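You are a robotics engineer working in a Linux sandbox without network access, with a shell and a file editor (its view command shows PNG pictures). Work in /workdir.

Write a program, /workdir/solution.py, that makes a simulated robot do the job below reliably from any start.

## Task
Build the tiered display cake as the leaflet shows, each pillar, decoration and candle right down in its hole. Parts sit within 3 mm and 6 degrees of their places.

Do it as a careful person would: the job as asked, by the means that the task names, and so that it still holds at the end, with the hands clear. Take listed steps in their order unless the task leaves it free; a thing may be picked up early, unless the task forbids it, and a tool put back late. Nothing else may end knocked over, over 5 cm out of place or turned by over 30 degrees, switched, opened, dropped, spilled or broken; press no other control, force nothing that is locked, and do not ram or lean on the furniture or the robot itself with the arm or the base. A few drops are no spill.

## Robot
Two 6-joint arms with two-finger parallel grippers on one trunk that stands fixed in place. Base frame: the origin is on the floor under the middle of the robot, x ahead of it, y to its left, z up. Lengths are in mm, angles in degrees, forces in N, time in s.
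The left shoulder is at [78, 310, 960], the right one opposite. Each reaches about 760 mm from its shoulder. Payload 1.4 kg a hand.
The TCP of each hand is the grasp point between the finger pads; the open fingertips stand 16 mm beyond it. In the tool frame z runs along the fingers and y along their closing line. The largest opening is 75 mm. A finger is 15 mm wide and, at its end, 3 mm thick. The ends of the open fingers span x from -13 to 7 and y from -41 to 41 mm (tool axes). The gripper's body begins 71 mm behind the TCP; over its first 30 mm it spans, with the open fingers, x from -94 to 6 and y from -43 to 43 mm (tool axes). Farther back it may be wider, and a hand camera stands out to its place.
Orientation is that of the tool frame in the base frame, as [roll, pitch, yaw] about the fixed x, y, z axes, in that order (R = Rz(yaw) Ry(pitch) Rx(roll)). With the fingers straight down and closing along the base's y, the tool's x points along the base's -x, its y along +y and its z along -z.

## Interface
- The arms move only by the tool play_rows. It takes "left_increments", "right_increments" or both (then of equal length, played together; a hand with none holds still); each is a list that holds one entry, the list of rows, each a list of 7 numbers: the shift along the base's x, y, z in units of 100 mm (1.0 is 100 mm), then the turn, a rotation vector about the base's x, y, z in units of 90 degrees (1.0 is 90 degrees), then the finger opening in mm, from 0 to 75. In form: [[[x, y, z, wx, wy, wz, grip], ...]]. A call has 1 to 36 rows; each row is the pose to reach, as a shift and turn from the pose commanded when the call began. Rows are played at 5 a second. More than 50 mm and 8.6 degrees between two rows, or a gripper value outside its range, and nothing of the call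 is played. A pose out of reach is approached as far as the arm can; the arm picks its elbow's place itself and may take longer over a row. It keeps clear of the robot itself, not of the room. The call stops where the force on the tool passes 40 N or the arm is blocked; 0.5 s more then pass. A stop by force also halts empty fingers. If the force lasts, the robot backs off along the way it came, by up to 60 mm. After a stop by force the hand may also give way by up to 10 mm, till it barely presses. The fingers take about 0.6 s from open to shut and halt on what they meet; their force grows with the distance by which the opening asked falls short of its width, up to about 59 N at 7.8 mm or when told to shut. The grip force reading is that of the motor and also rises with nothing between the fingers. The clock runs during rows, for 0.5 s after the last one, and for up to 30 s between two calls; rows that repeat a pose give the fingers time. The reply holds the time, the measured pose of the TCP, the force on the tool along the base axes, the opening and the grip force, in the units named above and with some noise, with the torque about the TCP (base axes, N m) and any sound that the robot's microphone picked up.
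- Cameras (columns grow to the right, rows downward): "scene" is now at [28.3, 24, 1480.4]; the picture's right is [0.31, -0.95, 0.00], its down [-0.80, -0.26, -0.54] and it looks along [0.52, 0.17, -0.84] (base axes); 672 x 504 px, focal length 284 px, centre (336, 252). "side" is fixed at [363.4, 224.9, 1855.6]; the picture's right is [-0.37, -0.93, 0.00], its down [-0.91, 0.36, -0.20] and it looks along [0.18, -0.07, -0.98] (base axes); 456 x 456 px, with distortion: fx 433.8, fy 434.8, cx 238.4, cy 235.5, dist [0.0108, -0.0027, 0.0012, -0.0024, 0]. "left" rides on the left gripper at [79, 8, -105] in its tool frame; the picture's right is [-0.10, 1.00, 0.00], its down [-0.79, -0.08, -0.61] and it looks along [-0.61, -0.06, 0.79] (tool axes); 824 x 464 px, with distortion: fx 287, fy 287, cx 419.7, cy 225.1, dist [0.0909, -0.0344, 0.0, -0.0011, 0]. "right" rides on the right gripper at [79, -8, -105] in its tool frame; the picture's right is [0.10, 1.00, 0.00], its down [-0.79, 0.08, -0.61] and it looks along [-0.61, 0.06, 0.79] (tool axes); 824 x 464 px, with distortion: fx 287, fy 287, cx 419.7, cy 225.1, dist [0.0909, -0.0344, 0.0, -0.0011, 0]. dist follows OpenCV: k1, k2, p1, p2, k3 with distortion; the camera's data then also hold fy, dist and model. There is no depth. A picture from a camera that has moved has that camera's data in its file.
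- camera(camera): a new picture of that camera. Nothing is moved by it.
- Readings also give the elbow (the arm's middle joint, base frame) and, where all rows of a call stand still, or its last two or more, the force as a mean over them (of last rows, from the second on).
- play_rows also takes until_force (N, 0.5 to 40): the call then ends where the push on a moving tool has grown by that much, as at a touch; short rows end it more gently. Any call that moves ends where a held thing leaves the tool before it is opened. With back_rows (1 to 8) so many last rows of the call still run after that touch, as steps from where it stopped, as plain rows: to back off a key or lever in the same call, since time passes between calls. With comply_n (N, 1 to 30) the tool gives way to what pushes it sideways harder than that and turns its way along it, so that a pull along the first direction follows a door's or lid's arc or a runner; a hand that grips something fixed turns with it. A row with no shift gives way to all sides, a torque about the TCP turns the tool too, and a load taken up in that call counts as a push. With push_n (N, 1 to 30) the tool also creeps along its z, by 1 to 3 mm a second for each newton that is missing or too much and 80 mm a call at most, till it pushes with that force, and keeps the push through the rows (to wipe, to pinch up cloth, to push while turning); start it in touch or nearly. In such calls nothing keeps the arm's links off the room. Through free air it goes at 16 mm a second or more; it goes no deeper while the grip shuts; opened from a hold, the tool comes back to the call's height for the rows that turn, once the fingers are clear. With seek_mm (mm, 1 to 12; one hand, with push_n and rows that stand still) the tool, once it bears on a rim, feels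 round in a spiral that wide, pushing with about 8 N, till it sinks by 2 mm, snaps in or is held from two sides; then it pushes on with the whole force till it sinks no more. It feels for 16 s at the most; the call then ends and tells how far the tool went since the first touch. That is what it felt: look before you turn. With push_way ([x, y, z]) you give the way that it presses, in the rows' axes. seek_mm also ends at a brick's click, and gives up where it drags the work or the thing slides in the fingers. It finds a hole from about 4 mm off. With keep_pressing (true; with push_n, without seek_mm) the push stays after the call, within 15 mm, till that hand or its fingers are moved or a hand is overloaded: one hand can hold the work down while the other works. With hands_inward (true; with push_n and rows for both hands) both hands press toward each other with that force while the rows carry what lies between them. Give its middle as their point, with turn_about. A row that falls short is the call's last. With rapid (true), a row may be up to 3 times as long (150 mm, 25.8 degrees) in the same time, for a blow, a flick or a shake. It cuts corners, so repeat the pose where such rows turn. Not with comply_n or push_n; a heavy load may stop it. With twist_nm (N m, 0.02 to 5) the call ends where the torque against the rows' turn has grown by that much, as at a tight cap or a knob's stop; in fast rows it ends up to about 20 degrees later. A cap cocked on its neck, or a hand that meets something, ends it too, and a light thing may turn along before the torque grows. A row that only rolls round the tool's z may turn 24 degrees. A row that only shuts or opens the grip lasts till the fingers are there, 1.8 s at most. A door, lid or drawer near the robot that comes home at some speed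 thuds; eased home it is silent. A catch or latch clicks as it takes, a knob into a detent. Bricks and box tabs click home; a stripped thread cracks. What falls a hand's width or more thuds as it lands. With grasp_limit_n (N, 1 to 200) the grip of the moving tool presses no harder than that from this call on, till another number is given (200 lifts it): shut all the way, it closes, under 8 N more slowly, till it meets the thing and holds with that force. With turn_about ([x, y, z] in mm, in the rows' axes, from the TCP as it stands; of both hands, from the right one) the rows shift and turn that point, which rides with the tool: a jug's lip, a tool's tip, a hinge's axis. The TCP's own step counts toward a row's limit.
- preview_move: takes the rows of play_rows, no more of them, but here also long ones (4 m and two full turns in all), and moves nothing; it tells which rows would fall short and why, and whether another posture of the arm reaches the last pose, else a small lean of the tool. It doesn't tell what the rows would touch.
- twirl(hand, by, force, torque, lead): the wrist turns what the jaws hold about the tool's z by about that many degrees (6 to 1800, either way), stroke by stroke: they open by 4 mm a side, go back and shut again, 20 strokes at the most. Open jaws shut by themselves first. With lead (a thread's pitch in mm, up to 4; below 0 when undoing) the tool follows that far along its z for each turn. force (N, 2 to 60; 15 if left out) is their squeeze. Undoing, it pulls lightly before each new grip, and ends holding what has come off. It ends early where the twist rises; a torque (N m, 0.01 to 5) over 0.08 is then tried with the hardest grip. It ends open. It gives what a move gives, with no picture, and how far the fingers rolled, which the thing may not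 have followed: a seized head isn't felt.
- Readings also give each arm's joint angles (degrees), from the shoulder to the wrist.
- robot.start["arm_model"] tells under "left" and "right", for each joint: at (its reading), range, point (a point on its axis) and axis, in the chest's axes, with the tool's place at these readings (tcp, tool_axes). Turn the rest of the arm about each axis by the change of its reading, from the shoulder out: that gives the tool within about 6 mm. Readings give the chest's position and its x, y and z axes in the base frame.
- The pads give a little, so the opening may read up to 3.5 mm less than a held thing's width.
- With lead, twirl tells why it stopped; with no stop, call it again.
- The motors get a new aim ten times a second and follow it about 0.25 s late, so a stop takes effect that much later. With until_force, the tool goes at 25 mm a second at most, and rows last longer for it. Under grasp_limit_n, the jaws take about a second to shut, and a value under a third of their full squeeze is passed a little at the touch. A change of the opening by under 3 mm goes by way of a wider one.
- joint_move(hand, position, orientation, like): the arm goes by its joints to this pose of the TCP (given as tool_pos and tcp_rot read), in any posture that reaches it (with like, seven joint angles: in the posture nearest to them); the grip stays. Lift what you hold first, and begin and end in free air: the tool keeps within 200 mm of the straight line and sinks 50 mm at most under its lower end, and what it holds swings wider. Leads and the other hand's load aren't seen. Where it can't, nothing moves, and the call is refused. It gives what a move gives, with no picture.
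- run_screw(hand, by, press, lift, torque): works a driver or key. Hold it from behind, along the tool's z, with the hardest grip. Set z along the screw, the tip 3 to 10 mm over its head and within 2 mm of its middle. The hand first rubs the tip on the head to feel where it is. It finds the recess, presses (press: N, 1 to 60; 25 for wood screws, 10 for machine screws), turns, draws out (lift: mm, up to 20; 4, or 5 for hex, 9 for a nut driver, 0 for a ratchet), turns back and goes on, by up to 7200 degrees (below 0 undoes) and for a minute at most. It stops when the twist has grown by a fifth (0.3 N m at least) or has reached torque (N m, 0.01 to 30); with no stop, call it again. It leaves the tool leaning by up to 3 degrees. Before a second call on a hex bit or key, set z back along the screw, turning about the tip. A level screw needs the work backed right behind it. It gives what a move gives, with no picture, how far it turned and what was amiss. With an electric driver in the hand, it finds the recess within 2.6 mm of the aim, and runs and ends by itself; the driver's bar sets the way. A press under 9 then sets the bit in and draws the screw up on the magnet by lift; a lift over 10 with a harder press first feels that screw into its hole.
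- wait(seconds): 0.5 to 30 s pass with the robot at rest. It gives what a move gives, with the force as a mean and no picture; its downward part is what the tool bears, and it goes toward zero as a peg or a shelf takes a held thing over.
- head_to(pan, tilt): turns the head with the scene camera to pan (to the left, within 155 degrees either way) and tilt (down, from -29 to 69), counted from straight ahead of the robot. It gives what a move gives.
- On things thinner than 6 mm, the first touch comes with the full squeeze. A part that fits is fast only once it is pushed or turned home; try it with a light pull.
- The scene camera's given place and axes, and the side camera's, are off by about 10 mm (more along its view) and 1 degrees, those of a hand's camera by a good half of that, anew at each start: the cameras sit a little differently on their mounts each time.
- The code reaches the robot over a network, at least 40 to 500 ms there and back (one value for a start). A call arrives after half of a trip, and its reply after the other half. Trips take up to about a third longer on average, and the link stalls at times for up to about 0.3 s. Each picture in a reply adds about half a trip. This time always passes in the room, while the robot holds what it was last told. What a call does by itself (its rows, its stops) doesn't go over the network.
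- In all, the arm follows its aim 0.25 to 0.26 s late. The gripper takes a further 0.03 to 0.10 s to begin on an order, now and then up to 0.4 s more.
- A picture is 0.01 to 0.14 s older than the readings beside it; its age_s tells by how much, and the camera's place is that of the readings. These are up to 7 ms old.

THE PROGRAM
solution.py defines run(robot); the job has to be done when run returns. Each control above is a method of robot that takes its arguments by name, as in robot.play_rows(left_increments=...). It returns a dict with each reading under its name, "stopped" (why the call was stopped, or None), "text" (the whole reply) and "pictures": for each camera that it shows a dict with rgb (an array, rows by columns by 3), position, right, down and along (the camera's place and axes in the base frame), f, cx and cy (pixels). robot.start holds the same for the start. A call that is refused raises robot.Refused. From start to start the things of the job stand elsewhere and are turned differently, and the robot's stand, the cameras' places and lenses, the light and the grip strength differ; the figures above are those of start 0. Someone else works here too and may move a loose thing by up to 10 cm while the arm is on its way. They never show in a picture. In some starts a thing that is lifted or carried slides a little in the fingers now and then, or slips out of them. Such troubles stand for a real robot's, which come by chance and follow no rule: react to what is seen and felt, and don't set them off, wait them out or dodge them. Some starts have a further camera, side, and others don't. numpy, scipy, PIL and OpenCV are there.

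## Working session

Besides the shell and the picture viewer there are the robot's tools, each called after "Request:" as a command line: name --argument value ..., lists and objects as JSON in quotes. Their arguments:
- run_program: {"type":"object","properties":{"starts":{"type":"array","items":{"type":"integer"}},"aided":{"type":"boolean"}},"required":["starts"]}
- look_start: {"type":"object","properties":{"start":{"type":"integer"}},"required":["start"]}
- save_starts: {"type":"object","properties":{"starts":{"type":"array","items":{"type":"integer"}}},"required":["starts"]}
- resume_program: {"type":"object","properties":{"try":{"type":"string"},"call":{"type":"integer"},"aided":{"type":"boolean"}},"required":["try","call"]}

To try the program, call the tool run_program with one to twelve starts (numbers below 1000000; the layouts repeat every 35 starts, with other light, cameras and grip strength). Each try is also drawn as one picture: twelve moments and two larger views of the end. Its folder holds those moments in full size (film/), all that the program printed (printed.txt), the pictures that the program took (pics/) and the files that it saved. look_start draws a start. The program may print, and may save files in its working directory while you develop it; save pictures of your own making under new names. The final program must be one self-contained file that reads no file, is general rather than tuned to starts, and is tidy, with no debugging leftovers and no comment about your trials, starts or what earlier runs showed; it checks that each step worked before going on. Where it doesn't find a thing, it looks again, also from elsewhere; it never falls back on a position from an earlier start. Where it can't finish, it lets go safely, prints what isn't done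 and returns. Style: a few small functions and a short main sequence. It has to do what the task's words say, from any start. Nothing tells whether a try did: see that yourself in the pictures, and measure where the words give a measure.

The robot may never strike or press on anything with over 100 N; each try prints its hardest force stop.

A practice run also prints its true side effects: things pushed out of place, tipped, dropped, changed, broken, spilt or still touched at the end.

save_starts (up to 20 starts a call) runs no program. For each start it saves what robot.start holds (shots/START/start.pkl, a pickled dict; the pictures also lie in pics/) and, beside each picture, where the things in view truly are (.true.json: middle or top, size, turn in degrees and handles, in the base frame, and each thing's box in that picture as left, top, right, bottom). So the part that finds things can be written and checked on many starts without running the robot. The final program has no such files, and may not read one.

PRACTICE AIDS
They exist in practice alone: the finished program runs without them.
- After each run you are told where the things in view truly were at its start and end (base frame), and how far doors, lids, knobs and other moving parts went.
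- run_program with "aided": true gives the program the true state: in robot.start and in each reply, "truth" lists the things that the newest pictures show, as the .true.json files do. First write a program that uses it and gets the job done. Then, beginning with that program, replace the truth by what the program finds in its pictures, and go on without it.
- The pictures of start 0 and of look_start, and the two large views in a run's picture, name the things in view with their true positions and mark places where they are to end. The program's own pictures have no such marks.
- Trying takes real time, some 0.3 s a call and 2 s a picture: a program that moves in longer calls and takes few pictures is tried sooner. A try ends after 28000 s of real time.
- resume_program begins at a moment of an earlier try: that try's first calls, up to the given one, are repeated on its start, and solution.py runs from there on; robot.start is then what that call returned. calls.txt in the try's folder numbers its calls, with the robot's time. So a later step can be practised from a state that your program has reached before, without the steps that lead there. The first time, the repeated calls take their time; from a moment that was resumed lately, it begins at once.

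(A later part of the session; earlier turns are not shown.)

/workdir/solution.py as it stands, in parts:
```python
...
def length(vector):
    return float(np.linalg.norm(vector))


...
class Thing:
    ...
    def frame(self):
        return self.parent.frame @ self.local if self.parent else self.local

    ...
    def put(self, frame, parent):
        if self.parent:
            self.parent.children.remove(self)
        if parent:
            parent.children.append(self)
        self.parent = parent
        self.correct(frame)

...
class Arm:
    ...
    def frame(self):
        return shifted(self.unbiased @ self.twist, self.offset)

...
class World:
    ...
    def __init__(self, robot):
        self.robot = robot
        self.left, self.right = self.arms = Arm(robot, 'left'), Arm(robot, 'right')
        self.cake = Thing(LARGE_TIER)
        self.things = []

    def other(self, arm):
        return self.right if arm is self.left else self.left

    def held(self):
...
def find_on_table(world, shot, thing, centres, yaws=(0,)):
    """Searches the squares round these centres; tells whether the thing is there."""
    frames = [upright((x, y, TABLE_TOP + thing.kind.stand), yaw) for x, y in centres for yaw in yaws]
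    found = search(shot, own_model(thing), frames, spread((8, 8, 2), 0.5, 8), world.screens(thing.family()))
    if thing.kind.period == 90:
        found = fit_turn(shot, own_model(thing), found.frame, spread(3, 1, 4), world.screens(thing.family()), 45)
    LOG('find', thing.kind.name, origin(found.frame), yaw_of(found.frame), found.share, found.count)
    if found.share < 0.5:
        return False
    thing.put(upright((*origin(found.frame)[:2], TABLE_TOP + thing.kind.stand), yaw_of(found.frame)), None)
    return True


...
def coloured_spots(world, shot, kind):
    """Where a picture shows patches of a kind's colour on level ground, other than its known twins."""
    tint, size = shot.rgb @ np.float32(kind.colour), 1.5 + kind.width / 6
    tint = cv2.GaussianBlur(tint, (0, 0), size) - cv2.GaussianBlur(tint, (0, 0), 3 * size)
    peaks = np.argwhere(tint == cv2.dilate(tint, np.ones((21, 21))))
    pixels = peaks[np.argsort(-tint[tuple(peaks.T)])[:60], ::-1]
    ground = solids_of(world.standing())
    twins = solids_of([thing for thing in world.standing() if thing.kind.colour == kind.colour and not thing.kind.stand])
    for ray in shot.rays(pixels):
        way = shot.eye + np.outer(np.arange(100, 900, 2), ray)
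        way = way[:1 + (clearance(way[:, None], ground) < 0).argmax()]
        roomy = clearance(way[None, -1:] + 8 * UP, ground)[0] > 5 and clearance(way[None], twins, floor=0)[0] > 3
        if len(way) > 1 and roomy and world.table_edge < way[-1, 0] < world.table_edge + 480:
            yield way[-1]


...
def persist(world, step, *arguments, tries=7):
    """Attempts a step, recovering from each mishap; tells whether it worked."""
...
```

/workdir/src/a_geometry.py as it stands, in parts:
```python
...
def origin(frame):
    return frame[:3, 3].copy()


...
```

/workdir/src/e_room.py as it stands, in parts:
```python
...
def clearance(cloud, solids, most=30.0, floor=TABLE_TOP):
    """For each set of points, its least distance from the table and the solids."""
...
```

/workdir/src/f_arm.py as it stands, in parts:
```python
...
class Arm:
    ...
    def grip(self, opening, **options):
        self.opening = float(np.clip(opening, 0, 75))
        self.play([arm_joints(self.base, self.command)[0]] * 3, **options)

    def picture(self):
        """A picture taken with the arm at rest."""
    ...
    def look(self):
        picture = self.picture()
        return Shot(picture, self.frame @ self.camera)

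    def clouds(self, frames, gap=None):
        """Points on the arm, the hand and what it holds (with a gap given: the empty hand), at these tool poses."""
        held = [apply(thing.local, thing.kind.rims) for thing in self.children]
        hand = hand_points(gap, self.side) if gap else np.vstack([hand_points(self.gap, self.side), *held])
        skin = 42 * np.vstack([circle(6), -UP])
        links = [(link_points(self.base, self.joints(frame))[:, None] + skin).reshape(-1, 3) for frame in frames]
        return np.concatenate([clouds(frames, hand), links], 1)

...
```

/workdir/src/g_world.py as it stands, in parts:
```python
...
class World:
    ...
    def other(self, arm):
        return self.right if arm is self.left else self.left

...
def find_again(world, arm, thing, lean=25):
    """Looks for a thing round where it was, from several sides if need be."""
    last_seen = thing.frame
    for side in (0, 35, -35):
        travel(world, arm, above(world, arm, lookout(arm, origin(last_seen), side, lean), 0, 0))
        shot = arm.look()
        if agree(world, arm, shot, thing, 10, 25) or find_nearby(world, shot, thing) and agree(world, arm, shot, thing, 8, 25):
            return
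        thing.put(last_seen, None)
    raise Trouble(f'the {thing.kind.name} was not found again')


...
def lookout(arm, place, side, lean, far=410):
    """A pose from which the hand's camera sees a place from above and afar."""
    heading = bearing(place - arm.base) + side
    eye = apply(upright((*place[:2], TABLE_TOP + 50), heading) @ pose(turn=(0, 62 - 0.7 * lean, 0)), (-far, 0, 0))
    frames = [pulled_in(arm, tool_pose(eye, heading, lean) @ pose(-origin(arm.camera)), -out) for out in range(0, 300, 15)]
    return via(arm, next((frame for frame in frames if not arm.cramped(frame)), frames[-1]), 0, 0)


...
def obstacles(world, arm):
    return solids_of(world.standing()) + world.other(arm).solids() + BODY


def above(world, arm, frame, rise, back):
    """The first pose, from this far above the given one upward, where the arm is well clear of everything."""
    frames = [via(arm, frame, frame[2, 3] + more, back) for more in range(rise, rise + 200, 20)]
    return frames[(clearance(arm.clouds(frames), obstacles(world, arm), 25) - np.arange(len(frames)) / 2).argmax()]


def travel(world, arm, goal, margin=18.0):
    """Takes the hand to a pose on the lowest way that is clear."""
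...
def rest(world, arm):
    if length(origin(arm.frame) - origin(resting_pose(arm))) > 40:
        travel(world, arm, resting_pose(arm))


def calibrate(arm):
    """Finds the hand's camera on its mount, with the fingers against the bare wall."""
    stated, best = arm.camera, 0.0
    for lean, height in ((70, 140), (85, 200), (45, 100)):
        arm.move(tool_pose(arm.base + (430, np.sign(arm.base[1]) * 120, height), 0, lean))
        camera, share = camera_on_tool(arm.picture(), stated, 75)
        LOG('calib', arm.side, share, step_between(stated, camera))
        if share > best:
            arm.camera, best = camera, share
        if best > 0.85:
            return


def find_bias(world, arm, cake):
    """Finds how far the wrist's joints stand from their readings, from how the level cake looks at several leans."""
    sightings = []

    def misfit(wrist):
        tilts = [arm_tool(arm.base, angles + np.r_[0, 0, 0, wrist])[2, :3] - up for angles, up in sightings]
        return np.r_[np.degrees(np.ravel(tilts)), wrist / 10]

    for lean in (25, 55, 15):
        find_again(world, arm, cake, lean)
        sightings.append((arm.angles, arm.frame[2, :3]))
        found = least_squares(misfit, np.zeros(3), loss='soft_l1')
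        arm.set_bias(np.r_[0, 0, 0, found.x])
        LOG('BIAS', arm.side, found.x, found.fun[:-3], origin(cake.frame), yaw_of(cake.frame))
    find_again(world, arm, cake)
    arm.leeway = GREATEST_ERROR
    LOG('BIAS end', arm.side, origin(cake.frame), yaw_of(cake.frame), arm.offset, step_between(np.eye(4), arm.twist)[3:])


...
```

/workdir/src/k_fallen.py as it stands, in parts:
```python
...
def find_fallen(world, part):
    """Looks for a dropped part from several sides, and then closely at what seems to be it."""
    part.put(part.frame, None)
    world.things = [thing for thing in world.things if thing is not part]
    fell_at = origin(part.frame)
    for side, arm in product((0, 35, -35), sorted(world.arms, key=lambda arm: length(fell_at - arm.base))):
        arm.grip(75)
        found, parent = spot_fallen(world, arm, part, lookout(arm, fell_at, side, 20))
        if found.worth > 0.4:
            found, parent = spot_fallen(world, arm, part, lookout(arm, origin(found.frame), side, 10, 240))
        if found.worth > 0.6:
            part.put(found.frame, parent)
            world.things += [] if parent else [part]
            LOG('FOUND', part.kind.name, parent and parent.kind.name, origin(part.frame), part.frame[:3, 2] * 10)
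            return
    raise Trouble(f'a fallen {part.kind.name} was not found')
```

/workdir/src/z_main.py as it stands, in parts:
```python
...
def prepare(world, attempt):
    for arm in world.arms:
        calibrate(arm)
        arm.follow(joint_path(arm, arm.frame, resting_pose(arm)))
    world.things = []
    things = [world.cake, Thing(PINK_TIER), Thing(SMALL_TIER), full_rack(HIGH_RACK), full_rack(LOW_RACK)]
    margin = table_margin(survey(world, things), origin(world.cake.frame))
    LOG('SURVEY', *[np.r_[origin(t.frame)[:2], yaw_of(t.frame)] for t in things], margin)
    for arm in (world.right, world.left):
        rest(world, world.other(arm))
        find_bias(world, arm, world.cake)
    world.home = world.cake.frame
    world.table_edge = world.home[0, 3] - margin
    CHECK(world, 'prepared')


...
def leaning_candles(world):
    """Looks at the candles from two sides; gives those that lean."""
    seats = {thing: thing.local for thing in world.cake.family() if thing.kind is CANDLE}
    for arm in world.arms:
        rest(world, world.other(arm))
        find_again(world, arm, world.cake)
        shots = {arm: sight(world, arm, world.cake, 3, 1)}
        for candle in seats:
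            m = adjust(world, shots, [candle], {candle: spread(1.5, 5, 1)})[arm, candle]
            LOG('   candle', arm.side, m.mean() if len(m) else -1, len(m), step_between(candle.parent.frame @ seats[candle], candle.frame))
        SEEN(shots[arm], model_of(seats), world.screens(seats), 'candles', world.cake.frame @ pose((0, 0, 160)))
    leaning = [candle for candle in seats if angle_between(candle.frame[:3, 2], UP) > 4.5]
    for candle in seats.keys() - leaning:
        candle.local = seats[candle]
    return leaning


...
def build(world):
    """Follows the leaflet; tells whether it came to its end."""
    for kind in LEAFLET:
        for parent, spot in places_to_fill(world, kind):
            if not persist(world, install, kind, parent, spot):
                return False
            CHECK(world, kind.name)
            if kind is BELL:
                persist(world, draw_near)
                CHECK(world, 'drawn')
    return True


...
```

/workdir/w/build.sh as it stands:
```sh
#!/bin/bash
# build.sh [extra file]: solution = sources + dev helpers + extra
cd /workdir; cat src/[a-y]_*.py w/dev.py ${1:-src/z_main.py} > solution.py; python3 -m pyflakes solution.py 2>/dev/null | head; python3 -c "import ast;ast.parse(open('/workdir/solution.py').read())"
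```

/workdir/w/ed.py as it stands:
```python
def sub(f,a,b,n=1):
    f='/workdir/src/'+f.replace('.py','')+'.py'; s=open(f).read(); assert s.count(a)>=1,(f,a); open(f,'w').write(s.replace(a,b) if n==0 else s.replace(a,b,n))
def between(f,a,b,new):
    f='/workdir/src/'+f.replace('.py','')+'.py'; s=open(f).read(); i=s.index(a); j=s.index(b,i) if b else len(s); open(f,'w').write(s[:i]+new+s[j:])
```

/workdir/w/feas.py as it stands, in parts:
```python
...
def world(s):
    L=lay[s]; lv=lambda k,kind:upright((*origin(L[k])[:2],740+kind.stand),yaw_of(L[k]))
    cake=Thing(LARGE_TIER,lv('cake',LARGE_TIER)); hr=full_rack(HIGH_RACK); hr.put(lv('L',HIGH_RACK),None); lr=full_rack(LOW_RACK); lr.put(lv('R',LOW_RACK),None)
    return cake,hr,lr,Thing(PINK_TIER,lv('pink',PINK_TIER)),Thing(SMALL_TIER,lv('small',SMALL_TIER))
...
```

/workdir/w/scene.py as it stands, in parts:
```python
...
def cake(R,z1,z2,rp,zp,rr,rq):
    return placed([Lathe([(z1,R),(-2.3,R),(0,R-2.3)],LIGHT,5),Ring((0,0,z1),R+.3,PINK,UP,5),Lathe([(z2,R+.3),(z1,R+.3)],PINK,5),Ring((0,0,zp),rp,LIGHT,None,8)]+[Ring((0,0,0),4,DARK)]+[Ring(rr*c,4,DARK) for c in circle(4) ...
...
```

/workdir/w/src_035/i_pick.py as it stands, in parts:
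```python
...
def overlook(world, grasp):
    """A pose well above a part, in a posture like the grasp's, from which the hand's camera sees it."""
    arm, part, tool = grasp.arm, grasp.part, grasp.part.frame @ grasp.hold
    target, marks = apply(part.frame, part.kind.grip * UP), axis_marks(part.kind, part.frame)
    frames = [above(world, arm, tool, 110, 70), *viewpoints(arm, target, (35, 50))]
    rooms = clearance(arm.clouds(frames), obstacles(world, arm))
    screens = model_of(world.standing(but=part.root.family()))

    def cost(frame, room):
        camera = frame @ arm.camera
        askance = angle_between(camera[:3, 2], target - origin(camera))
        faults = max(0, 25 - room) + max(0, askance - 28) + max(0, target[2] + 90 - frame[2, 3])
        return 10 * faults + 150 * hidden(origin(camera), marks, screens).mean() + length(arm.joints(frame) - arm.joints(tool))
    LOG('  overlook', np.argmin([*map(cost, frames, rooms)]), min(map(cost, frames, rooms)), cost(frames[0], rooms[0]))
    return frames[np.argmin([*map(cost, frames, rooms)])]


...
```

View /workdir/w/a.png

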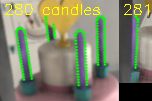

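```bash
cd /workdir/w; cat > t.py <<'E'
from ed import *
sub('g_world', """        travel(world, arm, above(world, arm, lookout(arm, origin(last_seen), side, lean), 0, 0))
        shot = arm.look()
""", """        take_view(world, arm, lookout(arm, origin(last_seen), side, lean))
        shot = arm.look()
""")
sub('g_world', """(clearance(arm.clouds(frames), obstacles(world, arm), 25) - np.arange""", """(clearance(arm.clouds(frames, 75), obstacles(world, arm), 25) - np.arange""")
sub('g_world', """where the arm is well clear of everything""", """where the open hand is well clear of everything""")
sub('g_world', """def calibrate(arm):""", """def take_view(world, arm, view):
    \"\"\"Brings an empty hand to a pose for looking, with its fingers and the other arm out of the picture.\"\"\"
    rest(world, world.other(arm))
    travel(world, arm, above(world, arm, view, 0, 0))
    if arm.opening < 75:
        arm.grip(75)


def calibrate(arm):""")
sub('i_pick', """    rest(world, world.other(arm))
    travel(world, arm, overlook(world, grasp))
""", """    take_view(world, arm, overlook(world, grasp))
""")
sub('i_pick', "rooms = clearance(arm.clouds(frames), obstacles(world, arm))", "rooms = clearance(arm.clouds(frames, 75), obstacles(world, arm))")
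sub('k_fallen', """    rest(world, world.other(arm))
    travel(world, arm, above(world, arm, view, 0, 0))
""", """    take_view(world, arm, view)
""")
sub('k_fallen', """        arm.grip(75)
""", "")
sub('z_main', """        rest(world, world.other(arm))
        find_bias""", """        find_bias""")
sub('z_main', """        rest(world, world.other(arm))
        find_again(world, arm, world.cake)
""", """        find_again(world, arm, world.cake)
""")
E
python3 t.py; sed -n 110,260p ../src/c_vision.py
```

```text
def best_shift(shot, pixels, normals, colours, reach):
    """The shift in the picture that lays most of an outline on edges of its colour."""
    pick = np.linspace(0, len(pixels) - 1, min(len(pixels), 260)).astype(int)
    pixels, normals, colours = pixels[pick], normals[pick], colours[pick]
    centre = np.zeros(2)
    for span, stride in ((reach, 3.0), (3, 1.0)):
        line = np.arange(-span, span + 0.1, stride)
        shifts = centre + np.stack(np.meshgrid(line, line), -1).reshape(-1, 2)
        spots, across = pixels[:, None] + shifts[None], normals[:, None] * (stride + 0.5)
        fall = np.einsum('nkc,nc->nk', shot.colours(spots - across) - shot.colours(spots + across), colours)
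        centre = shifts[np.clip(fall, -8, 30).sum(0).argmax()]
    return centre


def pixel_jacobian(shot, points, pixels, frame):
    """How the pixels move with each of the six parts of a nudge of the frame."""
    motions = [np.broadcast_to(axis, points.shape) for axis in np.eye(3)]
    motions += [np.radians(np.cross(axis, points - origin(frame))) for axis in np.eye(3)]
    return np.stack([(shot.project(points + 0.01 * motion) - pixels) / 0.01 for motion in motions], -1)


def spread(place, tilt, yaw):
    """The covariance of a guessed pose."""
    return np.diag(np.r_[np.broadcast_to(place, 3), tilt, tilt, yaw].astype(float) ** 2)


def carried(doubt, pivot, frame):
    """A covariance given at a pivot, as it tells on a frame that rides with it."""
    lever = np.eye(6)
    lever[:3, 3:] = np.radians(np.cross(np.eye(3), origin(frame) - origin(pivot))).T
    return lever @ doubt @ lever.T


@dataclass
class Fit:
    frame: np.ndarray
    share: float        # of the visible outline that lies on edges
    count: int          # of the outline's visible points

    @property
    def worth(self):
        return self.share * min(1, self.count / 60)


def slide_onto(shot, model, frame, doubt, screens, reach):
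    """The pose near this one that a shift of the whole outline in the picture suggests."""
    points, pixels, normals, colours = visible_outline(shot, moved(model, frame), screens)
    if len(points) < 12:
        return frame
    mean = pixel_jacobian(shot, points, pixels, frame).mean(0)
    gain = doubt @ mean.T @ np.linalg.inv(mean @ doubt @ mean.T + np.eye(2))
    return nudged(frame, gain @ best_shift(shot, pixels, normals, colours, reach))


class Evidence:
    """A model's visible outline, set against the nearest edges in a picture."""

    def __init__(self, shot, model, screens, reach):
        self.shot = shot
        self.points, self.pixels, self.normals, colours = visible_outline(shot, model, screens)
        self.offsets, self.strength = np.zeros((2, len(self.points)))
        if len(self.points):
            self.offsets, self.strength = find_edges(shot, self.pixels, self.normals, colours, reach)

    def jacobian(self, frame):
        """How the outline moves across itself with each of the six parts of a nudge of a frame."""
        return np.einsum('nik,ni->nk', pixel_jacobian(self.shot, self.points, self.pixels, frame), self.normals)

    def matches(self):
        pixels_per_mm = self.shot.focal[0] / ((self.points - self.shot.eye) @ self.shot.frame[:3, 2])
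        return (self.strength > 5) & (abs(self.offsets) < np.maximum(1.3, 0.8 * pixels_per_mm))


def robust_step(evidence, jacobian, prior, back, reach):
    """The step that best lays the outlines on their edges, against the pull back to the guess."""
    offsets = np.concatenate([item.offsets for item in evidence])
    trust = np.clip((np.concatenate([item.strength for item in evidence]) - 3) / 12, 0, 1)
    step = np.zeros(len(prior))
    for scale in (reach / 2, reach / 3, reach / 4, reach / 4):
        weights = trust / (1 + ((offsets - jacobian @ step) / scale) ** 2) ** 2 / (2 + 2 * scale ** 2)
        step = np.linalg.solve(prior + jacobian.T @ (jacobian * weights[:, None]),
                               prior @ back + jacobian.T @ (weights * offsets))
    return step


def fit(shot, model, guess, doubt, screens=(), search=0, reaches=(10, 7, 5, 3.5, 2.5, 2.5), start=None):
    """Moves a model from its guessed pose till its outline lies on the picture's edges."""
    frame = guess if start is None else start
    if search:
        frame = slide_onto(shot, model, frame, doubt, screens, search)
    for reach in reaches:
        seen = Evidence(shot, moved(model, frame), screens, reach)
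        if len(seen.points) < 12:
            return Fit(guess, 0.0, 0)
        step = robust_step([seen], seen.jacobian(frame), np.linalg.inv(doubt), step_between(frame, guess), reach)
        frame = nudged(frame, step)
    return Fit(frame, seen.matches().mean(), len(seen.points))


def fit_widely(shot, model, guess, doubt, screens, search):
    """The best of several fits, begun at the guess and at poses strewn round it."""
    best, chance = fit(shot, model, guess, doubt, screens, search=15), np.random.default_rng(0)
    for attempt in range(6):
        if best.share > (0.8 if attempt < 3 else 0.6):
            break
        strewn = chance.multivariate_normal(np.zeros(6), doubt) * min(attempt, 0.75)
        start = nudged(best.frame if best.share > 0.4 else guess, strewn)
        found = fit(shot, model, guess, doubt, screens, search, (18, 14, 10, 7, 5, 3.5, 2.5, 2.5), start)
        if found.worth > best.worth + 0.01:
            best = found
    return best


def fit_turn(shot, model, frame, doubt, screens, span):
    """Fits a nearly round model anew, from the turn at which most of its outline lies on edges."""
    def score(turned):
        _, pixels, normals, colours = visible_outline(shot, moved(model, turned), screens)
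        return find_edges(shot, pixels, normals, colours, 2)[1].clip(0, 25).mean() if len(pixels) else 0
    best = max((frame @ upright((0, 0, 0), turn) for turn in np.arange(-span, span + 1, 2.5)), key=score)
    return fit(shot, model, best, doubt, screens, reaches=(5, 3.5, 2.5, 2.5))


def best_in_tile(shot, model, frame, side, stride):
    """The score and pose of the best level shift of a model within a square round a pose."""
    points, _, normals, colours = visible_outline(shot, moved(model, frame))
    if len(points) < 30:
        return 0.0, frame
    pick = np.linspace(0, len(points) - 1, min(len(points), 120)).astype(int)
    line = np.arange(-side / 2, side / 2, stride)
    shifts = box_corners(line, line, [0])
    spots = shot.project((points[pick, None] + shifts).reshape(-1, 3)).reshape(len(pick), -1, 2)
    across = normals[pick, None] * max(1.2, 0.6 * stride * shot.focal[0] / length(origin(frame) - shot.eye))
    fall = np.einsum('nkc,nc->nk', shot.colours(spots - across) - shot.colours(spots + across), colours[pick])
    scores = (np.clip(fall, -8, 24) * shot.shows(spots)).mean(0)
    return scores.max(), shifted(frame, shifts[scores.argmax()])


def search(shot, model, frames, doubt, screens=(), side=160, stride=5):
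    """The best fit of a model in the squares round these poses."""
    tiles = sorted((best_in_tile(shot, model, frame, side, stride) for frame in frames), key=lambda tile: -tile[0])
    fits = [fit(shot, model, frame, doubt, screens, reaches=(5, 4, 3, 2.5, 2)) for _, frame in tiles[:5]]
    return max(fits, key=lambda found: found.worth)
```

```bash
cd /workdir/w; cat > t.py <<'E'
from ed import *
sub('g_world', "    if found.share < 0.5:\n        return False\n    thing.put(upright", "    if found.worth < 0.5:\n        return False\n    thing.put(upright")
sub('k_fallen', "        if len(way) > 1 and roomy and world.table_edge < way[-1, 0] < world.table_edge + 480:",
 "        near = min(length(way[-1] - arm.base) for arm in world.arms) < 720\n        if len(way) > 1 and roomy and near and way[-1, 0] > world.table_edge:")
sub('z_main', """    world.home = world.cake.frame
    world.table_edge = world.home[0, 3] - margin
""", """    world.table_edge = world.cake.frame[0, 3] - margin
""")
sub('z_main', """                persist(world, draw_near)
""", """                world.home = world.cake.frame
                persist(world, draw_near)
""")
sub('g_world', """        self.things = []

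    def other""", """        self.things = []
        self.table_edge = None      # the x at which the table begins
        self.home = None            # where the cake stood before it was drawn near

    def other""")
E
python3 t.py; cd ..; w/build.sh; time python3 w/dry.py solution.py 7 2>&1 | tail -5; grep -c . /tmp/dry/log.txt; grep "TROUBLE\|Not " /tmp/dry/log.txt | sort | uniq -c
```

```text
calls 427 cpu 202
1283
      1 TROUBLE the large tier could not be drawn near
real	3m23.143s
user	3m25.970s
sys	0m0.952s
```

Request:
run_program --starts '[78,80,81,82,83,84,85,86,87,88,89,90]'

```text
start 78: the program ran to its end; ended at 1340 s after 439 calls; force stops 0; side effects: none; picture: runs/038_start78/film.png
truly, at the start (base frame, mm): large cake tier middle [526.0, 242.0, 781.0], turned -87.0 degrees; cake pillar middle [510.0, 608.0, 796.0], turned -105.0 degrees; sugar rose middle [456.0, 622.0, 781.0], turned -105.0 degrees; candle holder middle [461.0, -146.0, 765.0], turned -81.0 degrees; cake candle middle [516.0, -137.0, 780.0], turned -81.0 degrees; cake pillar middle [497.0, 560.0, 796.0], turned -105.0 degrees; sugar rose middle [443.0, 574.0, 781.0], turned -105.0 degrees; candle holder middle [453.0, -97.0, 765.0], turned -81.0 degrees; cake candle middle [508.0, -88.0, 780.0], turned -81.0 degrees; cake pillar middle [484.0, 511.0, 796.0], turned -105.0 degrees; sugar rose middle [430.0, 526.0, 781.0], turned -105.0 degrees; candle holder middle [445.0, -47.0, 765.0], turned -81.0 degrees; cake candle middle [500.0, -39.0, 780.0], turned -81.0 degrees; cake pillar middle [471.0, 463.0, 796.0], turned -105.0 degrees; sugar rose middle [417.0, 478.0, 781.0], turned -105.0 degrees; candle holder middle [437.0, 2.0, 765.0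], turned -81.0 degrees
truly, at the end (base frame, mm): large cake tier middle [451.0, 233.0, 781.0], turned -87.0 degrees; cake pillar middle [416.0, 264.0, 836.0], turned -141.0 degrees; sugar rose middle [375.0, 229.0, 821.0], turned -154.0 degrees; candle holder middle [461.0, -146.0, 765.0], turned -81.0 degrees; cake candle middle [516.0, -137.0, 780.0], turned -81.0 degrees; cake pillar middle [419.0, 198.0, 836.0], turned -149.0 degrees; sugar rose middle [455.0, 158.0, 821.0], turned -79.0 degrees; candle holder middle [453.0, -97.0, 765.0], turned -81.0 degrees; cake candle middle [508.0, -88.0, 780.0], turned -81.0 degrees; cake pillar middle [482.0, 268.0, 836.0], turned -141.0 degrees; sugar rose middle [527.0, 237.0, 821.0], turned -139.0 degrees; candle holder middle [445.0, -47.0, 765.0], turned -81.0 degrees; cake candle middle [500.0, -39.0, 780.0], turned -81.0 degrees; cake pillar middle [486.0, 202.0, 836.0], turned -148.0 degrees; sugar rose middle [446.0, 309.0, 821.0], turned -177.0 degrees; candle holder middle [437.0, 2.0, 765.0], turned -81.0 degrees
Not done: the pink tier is missing
Not on the cake: 1 x pink tier
Not on the cake: 1 x small tier
Not on the cake: 4 x candle holder
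Not on the cake: 4 x candle
Not on the cake: 1 x heart

start 80: the program ran to its end; ended at 1999 s after 795 calls; force stops 0; side effects: none; picture: runs/038_start80/film.png
truly, at the start (base frame, mm): large cake tier middle [558.0, 154.0, 781.0], turned -92.0 degrees; cake pillar middle [508.0, 533.0, 796.0], turned -91.0 degrees; sugar rose middle [452.0, 535.0, 781.0], turned -91.0 degrees; candle holder middle [454.0, -268.0, 765.0], turned -93.0 degrees; cake candle middle [510.0, -271.0, 780.0], turned -93.0 degrees; cake pillar middle [507.0, 483.0, 796.0], turned -91.0 degrees; sugar rose middle [451.0, 485.0, 781.0], turned -91.0 degrees; candle holder middle [456.0, -218.0, 765.0], turned -93.0 degrees; cake candle middle [512.0, -221.0, 780.0], turned -93.0 degrees; cake pillar middle [506.0, 433.0, 796.0], turned -91.0 degrees; sugar rose middle [450.0, 435.0, 781.0], turned -91.0 degrees; candle holder middle [459.0, -168.0, 765.0], turned -93.0 degrees; cake candle middle [515.0, -171.0, 780.0], turned -93.0 degrees; cake pillar middle [505.0, 383.0, 796.0], turned -91.0 degrees; sugar rose middle [449.0, 385.0, 781.0], turned -91.0 degrees; candle holder middle [461.0, -118.0, 765.0], turned -93.0 degrees
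truly, at the end (base frame, mm): large cake tier middle [559.0, 156.0, 781.0], turned -91.0 degrees; cake pillar middle [526.0, 189.0, 836.0], turned -139.0 degrees; sugar rose middle [634.0, 153.0, 821.0], turned -130.0 degrees; candle holder middle [517.0, 158.0, 940.0], turned -44.0 degrees; cake candle middle [517.0, 158.0, 977.0], turned -84.0 degrees; cake pillar middle [525.0, 124.0, 836.0], turned -161.0 degrees; sugar rose middle [557.0, 80.0, 821.0], turned 139.0 degrees; candle holder middle [561.0, 199.0, 940.0], turned -132.0 degrees; cake candle middle [561.0, 199.0, 977.0], turned -53.0 degrees; cake pillar middle [593.0, 188.0, 836.0], turned -151.0 degrees; sugar rose middle [560.0, 231.0, 821.0], turned -39.0 degrees; candle holder middle [559.0, 113.0, 940.0], turned -17.0 degrees; cake candle middle [559.0, 113.0, 977.0], turned -24.0 degrees; cake pillar middle [591.0, 122.0, 836.0], turned -160.0 degrees; sugar rose middle [483.0, 157.0, 821.0], turned -129.0 degrees; candle holder middle [602.0, 155.0, 940.0], turned -47.0 degrees

start 81: the program ran to its end; ended at 2395 s after 835 calls; force stops 0; side effects: none; picture: runs/038_start81/film.png
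truly, at the start (base frame, mm): large cake tier middle [539.0, 229.0, 781.0], turned -100.0 degrees; cake pillar middle [455.0, 646.0, 796.0], turned -88.0 degrees; sugar rose middle [399.0, 644.0, 781.0], turned -88.0 degrees; candle holder middle [457.0, -199.0, 765.0], turned -94.0 degrees; cake candle middle [513.0, -203.0, 780.0], turned -94.0 degrees; cake pillar middle [457.0, 596.0, 796.0], turned -88.0 degrees; sugar rose middle [401.0, 594.0, 781.0], turned -88.0 degrees; candle holder middle [461.0, -149.0, 765.0], turned -94.0 degrees; cake candle middle [517.0, -153.0, 780.0], turned -94.0 degrees; cake pillar middle [459.0, 546.0, 796.0], turned -88.0 degrees; sugar rose middle [403.0, 544.0, 781.0], turned -88.0 degrees; candle holder middle [464.0, -99.0, 765.0], turned -94.0 degrees; cake candle middle [520.0, -103.0, 780.0], turned -94.0 degrees; cake pillar middle [461.0, 496.0, 796.0], turned -88.0 degrees; sugar rose middle [405.0, 494.0, 781.0], turned -88.0 degrees; candle holder middle [468.0, -50.0, 765.0], turned -94.0 degrees
truly, at the end (base frame, mm): large cake tier middle [545.0, 239.0, 781.0], turned -103.0 degrees; cake pillar middle [519.0, 279.0, 836.0], turned -144.0 degrees; sugar rose middle [618.0, 222.0, 821.0], turned -141.0 degrees; candle holder middle [535.0, 198.0, 940.0], turned -32.0 degrees; cake candle middle [534.0, 198.0, 977.0], turned -29.0 degrees; cake pillar middle [504.0, 215.0, 836.0], turned -166.0 degrees; sugar rose middle [562.0, 312.0, 821.0], turned 152.0 degrees; candle holder middle [554.0, 281.0, 940.0], turned -122.0 degrees; cake candle middle [553.0, 281.0, 977.0], turned -119.0 degrees; cake pillar middle [584.0, 264.0, 836.0], turned -154.0 degrees; sugar rose middle [526.0, 165.0, 821.0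], turned 128.0 degrees; candle holder middle [502.0, 249.0, 940.0], turned -58.0 degrees; cake candle middle [586.0, 230.0, 977.0], turned -126.0 degrees; cake pillar middle [569.0, 200.0, 836.0], turned -159.0 degrees; sugar rose middle [471.0, 256.0, 821.0], turned -124.0 degrees; candle holder middle [586.0, 230.0, 940.0], turned -63.0 degrees

start 82: the program ran to its end; ended at 2333 s after 792 calls; force stops 0; side effects: none; picture: runs/038_start82/film.png
truly, at the start (base frame, mm): large cake tier middle [597.0, 146.0, 781.0], turned -90.0 degrees; cake pillar middle [500.0, 546.0, 796.0], turned -90.0 degrees; sugar rose middle [444.0, 546.0, 781.0], turned -90.0 degrees; candle holder middle [406.0, -243.0, 765.0], turned -96.0 degrees; cake candle middle [462.0, -249.0, 780.0], turned -96.0 degrees; cake pillar middle [500.0, 496.0, 796.0], turned -90.0 degrees; sugar rose middle [444.0, 496.0, 781.0], turned -90.0 degrees; candle holder middle [412.0, -193.0, 765.0], turned -96.0 degrees; cake candle middle [467.0, -199.0, 780.0], turned -96.0 degrees; cake pillar middle [500.0, 446.0, 796.0], turned -90.0 degrees; sugar rose middle [444.0, 446.0, 781.0], turned -90.0 degrees; candle holder middle [417.0, -143.0, 765.0], turned -96.0 degrees; cake candle middle [473.0, -150.0, 780.0], turned -96.0 degrees; cake pillar middle [500.0, 396.0, 796.0], turned -90.0 degrees; sugar rose middle [444.0, 396.0, 781.0], turned -90.0 degrees; candle holder middle [423.0, -94.0, 765.0], turned -96.0 degrees
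truly, at the end (base frame, mm): large cake tier middle [595.0, 144.0, 781.0], turned -92.0 degrees; cake pillar middle [563.0, 177.0, 836.0], turned -137.0 degrees; sugar rose middle [671.0, 142.0, 821.0], turned -130.0 degrees; candle holder middle [553.0, 145.0, 940.0], turned -43.0 degrees; cake candle middle [594.0, 101.0, 977.0], turned -24.0 degrees; cake pillar middle [561.0, 112.0, 836.0], turned -165.0 degrees; sugar rose middle [592.0, 68.0, 821.0], turned 140.0 degrees; candle holder middle [595.0, 101.0, 940.0], turned -23.0 degrees; cake candle middle [553.0, 144.0, 977.0], turned -48.0 degrees; cake pillar middle [629.0, 176.0, 836.0], turned -158.0 degrees; sugar rose middle [597.0, 219.0, 821.0], turned -39.0 degrees; candle holder middle [597.0, 186.0, 940.0], turned -137.0 degrees; cake candle middle [597.0, 186.0, 977.0], turned -130.0 degrees; cake pillar middle [627.0, 110.0, 836.0], turned -167.0 degrees; sugar rose middle [520.0, 146.0, 821.0], turned -136.0 degrees; candle holder middle [639.0, 143.0, 940.0], turned -54.0 degrees

start 83: the program ran to its end; ended at 2206 s after 816 calls; force stops 0; side effects: none; picture: runs/038_start83/film.png
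truly, at the start (base frame, mm): large cake tier middle [545.0, 181.0, 781.0], turned -100.0 degrees; cake pillar middle [498.0, 610.0, 796.0], turned -90.0 degrees; sugar rose middle [442.0, 610.0, 781.0], turned -90.0 degrees; candle holder middle [468.0, -273.0, 765.0], turned -92.0 degrees; cake candle middle [524.0, -275.0, 780.0], turned -92.0 degrees; cake pillar middle [498.0, 560.0, 796.0], turned -90.0 degrees; sugar rose middle [442.0, 560.0, 781.0], turned -90.0 degrees; candle holder middle [469.0, -223.0, 765.0], turned -92.0 degrees; cake candle middle [525.0, -225.0, 780.0], turned -92.0 degrees; cake pillar middle [498.0, 510.0, 796.0], turned -90.0 degrees; sugar rose middle [442.0, 510.0, 781.0], turned -90.0 degrees; candle holder middle [470.0, -173.0, 765.0], turned -92.0 degrees; cake candle middle [526.0, -175.0, 780.0], turned -92.0 degrees; cake pillar middle [498.0, 460.0, 796.0], turned -90.0 degrees; sugar rose middle [442.0, 460.0, 781.0], turned -90.0 degrees; candle holder middle [472.0, -123.0, 765.0], turned -92.0 degrees
truly, at the end (base frame, mm): large cake tier middle [554.0, 177.0, 781.0], turned -106.0 degrees; cake pillar middle [531.0, 217.0, 836.0], turned -144.0 degrees; sugar rose middle [626.0, 156.0, 821.0], turned -145.0 degrees; candle holder middle [542.0, 136.0, 940.0], turned -20.0 degrees; cake candle middle [565.0, 219.0, 977.0], turned -69.0 degrees; cake pillar middle [512.0, 154.0, 836.0], turned -165.0 degrees; sugar rose middle [532.0, 104.0, 821.0], turned 126.0 degrees; candle holder middle [565.0, 219.0, 940.0], turned -120.0 degrees; cake candle middle [513.0, 188.0, 977.0], turned -75.0 degrees; cake pillar middle [594.0, 199.0, 836.0], turned -157.0 degrees; sugar rose middle [574.0, 249.0, 821.0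], turned -54.0 degrees; candle holder middle [512.0, 189.0, 940.0], turned -59.0 degrees; cake candle middle [542.0, 136.0, 977.0], turned -32.0 degrees; cake pillar middle [576.0, 136.0, 836.0], turned -165.0 degrees; sugar rose middle [481.0, 197.0, 821.0], turned -134.0 degrees; candle holder middle [595.0, 166.0, 940.0], turned -60.0 degrees

start 84: the program ran to its end; ended at 1966 s after 831 calls; force stops 0; side effects: none; picture: runs/038_start84/film.png
truly, at the start (base frame, mm): large cake tier middle [584.0, 152.0, 781.0], turned -89.0 degrees; cake pillar middle [507.0, 532.0, 796.0], turned -101.0 degrees; sugar rose middle [452.0, 543.0, 781.0], turned -101.0 degrees; candle holder middle [458.0, -251.0, 765.0], turned -92.0 degrees; cake candle middle [514.0, -253.0, 780.0], turned -92.0 degrees; cake pillar middle [497.0, 483.0, 796.0], turned -101.0 degrees; sugar rose middle [442.0, 494.0, 781.0], turned -101.0 degrees; candle holder middle [460.0, -201.0, 765.0], turned -92.0 degrees; cake candle middle [516.0, -203.0, 780.0], turned -92.0 degrees; cake pillar middle [488.0, 434.0, 796.0], turned -101.0 degrees; sugar rose middle [433.0, 445.0, 781.0], turned -101.0 degrees; candle holder middle [462.0, -151.0, 765.0], turned -92.0 degrees; cake candle middle [518.0, -153.0, 780.0], turned -92.0 degrees; cake pillar middle [478.0, 385.0, 796.0], turned -101.0 degrees; sugar rose middle [423.0, 396.0, 781.0], turned -101.0 degrees; candle holder middle [463.0, -101.0, 765.0], turned -92.0 degrees
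truly, at the end (base frame, mm): large cake tier middle [582.0, 158.0, 781.0], turned -93.0 degrees; cake pillar middle [550.0, 192.0, 836.0], turned -151.0 degrees; sugar rose middle [657.0, 154.0, 821.0], turned -137.0 degrees; candle holder middle [580.0, 115.0, 940.0], turned -4.0 degrees; cake candle middle [625.0, 156.0, 977.0], turned -62.0 degrees; cake pillar middle [547.0, 127.0, 836.0], turned -175.0 degrees; sugar rose middle [577.0, 83.0, 821.0], turned 132.0 degrees; candle holder middle [539.0, 160.0, 940.0], turned -45.0 degrees; cake candle middle [581.0, 116.0, 977.0], turned -18.0 degrees; cake pillar middle [616.0, 189.0, 836.0], turned -154.0 degrees; sugar rose middle [585.0, 234.0, 821.0], turned 162.0 degrees; candle holder middle [584.0, 201.0, 940.0], turned -137.0 degrees; cake candle middle [539.0, 160.0, 977.0], turned -48.0 degrees; cake pillar middle [613.0, 124.0, 836.0], turned -167.0 degrees; sugar rose middle [505.0, 162.0, 821.0], turned -137.0 degrees; candle holder middle [625.0, 156.0, 940.0], turned -46.0 degrees

start 85: the program ran to its end; ended at 2375 s after 810 calls; force stops 0; side effects: none; picture: runs/038_start85/film.png
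truly, at the start (base frame, mm): large cake tier middle [593.0, 192.0, 781.0], turned -85.0 degrees; cake pillar middle [478.0, 579.0, 796.0], turned -94.0 degrees; sugar rose middle [423.0, 582.0, 781.0], turned -94.0 degrees; candle holder middle [469.0, -193.0, 765.0], turned -78.0 degrees; cake candle middle [523.0, -181.0, 780.0], turned -78.0 degrees; cake pillar middle [475.0, 529.0, 796.0], turned -94.0 degrees; sugar rose middle [419.0, 533.0, 781.0], turned -94.0 degrees; candle holder middle [458.0, -144.0, 765.0], turned -78.0 degrees; cake candle middle [513.0, -133.0, 780.0], turned -78.0 degrees; cake pillar middle [471.0, 479.0, 796.0], turned -94.0 degrees; sugar rose middle [416.0, 483.0, 781.0], turned -94.0 degrees; candle holder middle [448.0, -95.0, 765.0], turned -78.0 degrees; cake candle middle [502.0, -84.0, 780.0], turned -78.0 degrees; cake pillar middle [468.0, 429.0, 796.0], turned -94.0 degrees; sugar rose middle [412.0, 433.0, 781.0], turned -94.0 degrees; candle holder middle [437.0, -47.0, 765.0], turned -78.0 degrees
truly, at the end (base frame, mm): large cake tier middle [589.0, 176.0, 781.0], turned -82.0 degrees; cake pillar middle [551.0, 205.0, 836.0], turned -145.0 degrees; sugar rose middle [663.0, 186.0, 821.0], turned -135.0 degrees; candle holder middle [546.0, 170.0, 940.0], turned -23.0 degrees; cake candle middle [546.0, 170.0, 977.0], turned -24.0 degrees; cake pillar middle [560.0, 139.0, 836.0], turned -165.0 degrees; sugar rose middle [598.0, 101.0, 821.0], turned 142.0 degrees; candle holder middle [583.0, 219.0, 940.0], turned -114.0 degrees; cake candle middle [583.0, 218.0, 977.0], turned -114.0 degrees; cake pillar middle [616.0, 213.0, 836.0], turned -148.0 degrees; sugar rose middle [578.0, 251.0, 821.0],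 turned -173.0 degrees; candle holder middle [594.0, 134.0, 940.0], turned -7.0 degrees; cake candle middle [593.0, 134.0, 977.0], turned -122.0 degrees; cake pillar middle [625.0, 147.0, 836.0], turned -155.0 degrees; sugar rose middle [513.0, 166.0, 821.0], turned -126.0 degrees; candle holder middle [631.0, 182.0, 940.0], turned 2.0 degrees

start 86: the program ran to its end; ended at 1957 s after 783 calls; force stops 0; side effects: none; picture: runs/038_start86/film.png
truly, at the start (base frame, mm): large cake tier middle [651.0, 177.0, 781.0], turned -99.0 degrees; cake pillar middle [547.0, 577.0, 796.0], turned -89.0 degrees; sugar rose middle [491.0, 576.0, 781.0], turned -89.0 degrees; candle holder middle [502.0, -266.0, 765.0], turned -75.0 degrees; cake candle middle [556.0, -252.0, 780.0], turned -75.0 degrees; cake pillar middle [548.0, 527.0, 796.0], turned -89.0 degrees; sugar rose middle [492.0, 526.0, 781.0], turned -89.0 degrees; candle holder middle [489.0, -218.0, 765.0], turned -75.0 degrees; cake candle middle [543.0, -203.0, 780.0], turned -75.0 degrees; cake pillar middle [550.0, 477.0, 796.0], turned -89.0 degrees; sugar rose middle [494.0, 476.0, 781.0], turned -89.0 degrees; candle holder middle [476.0, -169.0, 765.0], turned -75.0 degrees; cake candle middle [530.0, -155.0, 780.0], turned -75.0 degrees; cake pillar middle [551.0, 427.0, 796.0], turned -89.0 degrees; sugar rose middle [495.0, 426.0, 781.0], turned -89.0 degrees; candle holder middle [463.0, -121.0, 765.0], turned -75.0 degrees
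truly, at the end (base frame, mm): large cake tier middle [658.0, 169.0, 781.0], turned -98.0 degrees; cake pillar middle [630.0, 206.0, 836.0], turned -136.0 degrees; sugar rose middle [733.0, 158.0, 821.0], turned -137.0 degrees; candle holder middle [616.0, 175.0, 940.0], turned -40.0 degrees; cake candle middle [665.0, 212.0, 977.0], turned -44.0 degrees; cake pillar middle [621.0, 141.0, 836.0], turned -157.0 degrees; sugar rose middle [647.0, 94.0, 821.0], turned 133.0 degrees; candle holder middle [665.0, 212.0, 940.0], turned -143.0 degrees; cake candle middle [617.0, 176.0, 977.0], turned -70.0 degrees; cake pillar middle [695.0, 197.0, 836.0], turned -142.0 degrees; sugar rose middle [668.0, 244.0, 821.0], turned -39.0 degrees; candle holder middle [652.0, 127.0, 940.0], turned -12.0 degrees; cake candle middle [652.0, 127.0, 977.0], turned -12.0 degrees; cake pillar middle [686.0, 132.0, 836.0], turned -159.0 degrees; sugar rose middle [584.0, 179.0, 821.0], turned -121.0 degrees; candle holder middle [701.0, 163.0, 940.0], turned -53.0 degrees

start 87: the program ran to its end; ended at 2329 s after 771 calls; force stops 0; side effects: none; picture: runs/038_start87/film.png
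truly, at the start (base frame, mm): large cake tier middle [553.0, 177.0, 781.0], turned -90.0 degrees; cake pillar middle [435.0, 594.0, 796.0], turned -77.0 degrees; sugar rose middle [381.0, 581.0, 781.0], turned -77.0 degrees; candle holder middle [457.0, -206.0, 765.0], turned -93.0 degrees; cake candle middle [512.0, -209.0, 780.0], turned -93.0 degrees; cake pillar middle [447.0, 545.0, 796.0], turned -77.0 degrees; sugar rose middle [392.0, 533.0, 781.0], turned -77.0 degrees; candle holder middle [459.0, -156.0, 765.0], turned -93.0 degrees; cake candle middle [515.0, -159.0, 780.0], turned -93.0 degrees; cake pillar middle [458.0, 497.0, 796.0], turned -77.0 degrees; sugar rose middle [404.0, 484.0, 781.0], turned -77.0 degrees; candle holder middle [462.0, -106.0, 765.0], turned -93.0 degrees; cake candle middle [518.0, -109.0, 780.0], turned -93.0 degrees; cake pillar middle [470.0, 448.0, 796.0], turned -77.0 degrees; sugar rose middle [415.0, 435.0, 781.0], turned -77.0 degrees; candle holder middle [465.0, -56.0, 765.0], turned -93.0 degrees
truly, at the end (base frame, mm): large cake tier middle [553.0, 170.0, 781.0], turned -90.0 degrees; cake pillar middle [520.0, 203.0, 836.0], turned -128.0 degrees; sugar rose middle [628.0, 170.0, 821.0], turned -142.0 degrees; candle holder middle [511.0, 170.0, 940.0], turned -45.0 degrees; cake candle middle [554.0, 127.0, 977.0], turned -15.0 degrees; cake pillar middle [520.0, 137.0, 836.0], turned -152.0 degrees; sugar rose middle [553.0, 95.0, 821.0], turned 135.0 degrees; candle holder middle [554.0, 127.0, 940.0], turned -19.0 degrees; cake candle middle [511.0, 170.0, 977.0], turned -50.0 degrees; cake pillar middle [586.0, 203.0, 836.0], turned -134.0 degrees; sugar rose middle [552.0, 246.0, 821.0],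 turned -38.0 degrees; candle holder middle [554.0, 213.0, 940.0], turned -127.0 degrees; cake candle middle [597.0, 170.0, 977.0], turned -75.0 degrees; cake pillar middle [586.0, 137.0, 836.0], turned -149.0 degrees; sugar rose middle [477.0, 171.0, 821.0], turned -120.0 degrees; candle holder middle [597.0, 170.0, 940.0], turned -58.0 degrees

start 88: the program ran to its end; ended at 2384 s after 855 calls; force stops 0; side effects: none; picture: runs/038_start88/film.png
truly, at the start (base frame, mm): large cake tier middle [592.0, 156.0, 781.0], turned -91.0 degrees; cake pillar middle [480.0, 553.0, 796.0], turned -88.0 degrees; sugar rose middle [424.0, 551.0, 781.0], turned -88.0 degrees; candle holder middle [464.0, -267.0, 765.0], turned -93.0 degrees; cake candle middle [520.0, -270.0, 780.0], turned -93.0 degrees; cake pillar middle [482.0, 503.0, 796.0], turned -88.0 degrees; sugar rose middle [426.0, 501.0, 781.0], turned -88.0 degrees; candle holder middle [466.0, -218.0, 765.0], turned -93.0 degrees; cake candle middle [522.0, -220.0, 780.0], turned -93.0 degrees; cake pillar middle [483.0, 453.0, 796.0], turned -88.0 degrees; sugar rose middle [427.0, 451.0, 781.0], turned -88.0 degrees; candle holder middle [469.0, -168.0, 765.0], turned -93.0 degrees; cake candle middle [525.0, -170.0, 780.0], turned -93.0 degrees; cake pillar middle [485.0, 403.0, 796.0], turned -88.0 degrees; sugar rose middle [429.0, 401.0, 781.0], turned -88.0 degrees; candle holder middle [471.0, -118.0, 765.0], turned -93.0 degrees
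truly, at the end (base frame, mm): large cake tier middle [595.0, 156.0, 781.0], turned -95.0 degrees; cake pillar middle [564.0, 191.0, 836.0], turned -140.0 degrees; candle holder middle [592.0, 113.0, 940.0], turned -5.0 degrees; cake candle middle [637.0, 153.0, 977.0], turned -56.0 degrees; cake pillar middle [559.0, 126.0, 836.0], turned -162.0 degrees; sugar rose middle [588.0, 81.0, 821.0], turned 136.0 degrees; candle holder middle [551.0, 158.0, 940.0], turned -48.0 degrees; cake candle middle [592.0, 113.0, 977.0], turned -20.0 degrees; cake pillar middle [630.0, 187.0, 836.0], turned -154.0 degrees; sugar rose middle [600.0, 232.0, 821.0], turned -42.0 degrees; candle holder middle [597.0, 199.0, 940.0], turned -135.0 degrees; cake candle middle [552.0, 158.0, 977.0], turned -48.0 degrees; cake pillar middle [625.0, 121.0, 836.0], turned -162.0 degrees; sugar rose middle [519.0, 162.0, 821.0], turned -132.0 degrees; candle holder middle [637.0, 153.0, 940.0], turned -48.0 degrees; cake candle middle [597.0, 198.0, 977.0], turned -123.0 degrees

start 89: the program ran to its end; ended at 2192 s after 804 calls; force stops 0; side effects: none; picture: runs/038_start89/film.png
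truly, at the start (base frame, mm): large cake tier middle [604.0, 155.0, 781.0], turned -84.0 degrees; cake pillar middle [457.0, 575.0, 796.0], turned -92.0 degrees; sugar rose middle [401.0, 578.0, 781.0], turned -92.0 degrees; candle holder middle [443.0, -225.0, 765.0], turned -99.0 degrees; cake candle middle [498.0, -234.0, 780.0], turned -99.0 degrees; cake pillar middle [455.0, 525.0, 796.0], turned -92.0 degrees; sugar rose middle [399.0, 528.0, 781.0], turned -92.0 degrees; candle holder middle [451.0, -176.0, 765.0], turned -99.0 degrees; cake candle middle [506.0, -184.0, 780.0], turned -99.0 degrees; cake pillar middle [453.0, 475.0, 796.0], turned -92.0 degrees; sugar rose middle [397.0, 478.0, 781.0], turned -92.0 degrees; candle holder middle [458.0, -126.0, 765.0], turned -99.0 degrees; cake candle middle [514.0, -135.0, 780.0], turned -99.0 degrees; cake pillar middle [451.0, 426.0, 796.0], turned -92.0 degrees; sugar rose middle [395.0, 428.0, 781.0], turned -92.0 degrees; candle holder middle [466.0, -77.0, 765.0], turned -99.0 degrees
truly, at the end (base frame, mm): large cake tier middle [612.0, 148.0, 781.0], turned -82.0 degrees; cake pillar middle [574.0, 177.0, 836.0], turned -146.0 degrees; sugar rose middle [686.0, 159.0, 821.0], turned -133.0 degrees; candle holder middle [570.0, 144.0, 940.0], turned -39.0 degrees; cake candle middle [618.0, 107.0, 977.0], turned -23.0 degrees; cake pillar middle [583.0, 111.0, 836.0], turned -164.0 degrees; sugar rose middle [621.0, 73.0, 821.0], turned 150.0 degrees; candle holder middle [606.0, 192.0, 940.0], turned -131.0 degrees; cake candle middle [607.0, 191.0, 977.0], turned -126.0 degrees; cake pillar middle [640.0, 185.0, 836.0], turned -150.0 degrees; sugar rose middle [601.0, 223.0, 821.0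], turned 173.0 degrees; candle holder middle [618.0, 107.0, 940.0], turned -23.0 degrees; cake candle middle [655.0, 155.0, 977.0], turned -68.0 degrees; cake pillar middle [648.0, 120.0, 836.0], turned -156.0 degrees; sugar rose middle [536.0, 139.0, 821.0], turned -127.0 degrees; candle holder middle [655.0, 155.0, 940.0], turned -51.0 degrees

start 90: the program ran to its end; ended at 2158 s after 769 calls; force stops 0; side effects: none; picture: runs/038_start90/film.png
truly, at the start (base frame, mm): large cake tier middle [598.0, 195.0, 781.0], turned -88.0 degrees; cake pillar middle [482.0, 573.0, 796.0], turned -87.0 degrees; sugar rose middle [427.0, 571.0, 781.0], turned -87.0 degrees; candle holder middle [431.0, -212.0, 765.0], turned -100.0 degrees; cake candle middle [486.0, -221.0, 780.0], turned -100.0 degrees; cake pillar middle [485.0, 523.0, 796.0], turned -87.0 degrees; sugar rose middle [429.0, 521.0, 781.0], turned -87.0 degrees; candle holder middle [439.0, -162.0, 765.0], turned -100.0 degrees; cake candle middle [495.0, -172.0, 780.0], turned -100.0 degrees; cake pillar middle [487.0, 473.0, 796.0], turned -87.0 degrees; sugar rose middle [431.0, 471.0, 781.0], turned -87.0 degrees; candle holder middle [448.0, -113.0, 765.0], turned -100.0 degrees; cake candle middle [503.0, -123.0, 780.0], turned -100.0 degrees; cake pillar middle [489.0, 423.0, 796.0], turned -87.0 degrees; sugar rose middle [434.0, 421.0, 781.0], turned -87.0 degrees; candle holder middle [456.0, -64.0, 765.0], turned -100.0 degrees
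truly, at the end (base frame, mm): large cake tier middle [594.0, 195.0, 781.0], turned -91.0 degrees; cake pillar middle [562.0, 229.0, 836.0], turned -135.0 degrees; sugar rose middle [670.0, 194.0, 821.0], turned -129.0 degrees; candle holder middle [552.0, 196.0, 940.0], turned -46.0 degrees; cake candle middle [594.0, 152.0, 977.0], turned -23.0 degrees; cake pillar middle [560.0, 163.0, 836.0], turned -161.0 degrees; sugar rose middle [592.0, 120.0, 821.0], turned 140.0 degrees; candle holder middle [594.0, 153.0, 940.0], turned -29.0 degrees; cake candle middle [552.0, 197.0, 977.0], turned -51.0 degrees; cake pillar middle [628.0, 227.0, 836.0], turned -148.0 degrees; sugar rose middle [595.0, 271.0, 821.0], turned -40.0 degrees; candle holder middle [595.0, 238.0, 940.0], turned -133.0 degrees; cake candle middle [638.0, 194.0, 977.0], turned -75.0 degrees; cake pillar middle [626.0, 162.0, 836.0], turned -157.0 degrees; sugar rose middle [518.0, 197.0, 821.0], turned -129.0 degrees; candle holder middle [638.0, 194.0, 940.0], turned -59.0 degrees
```

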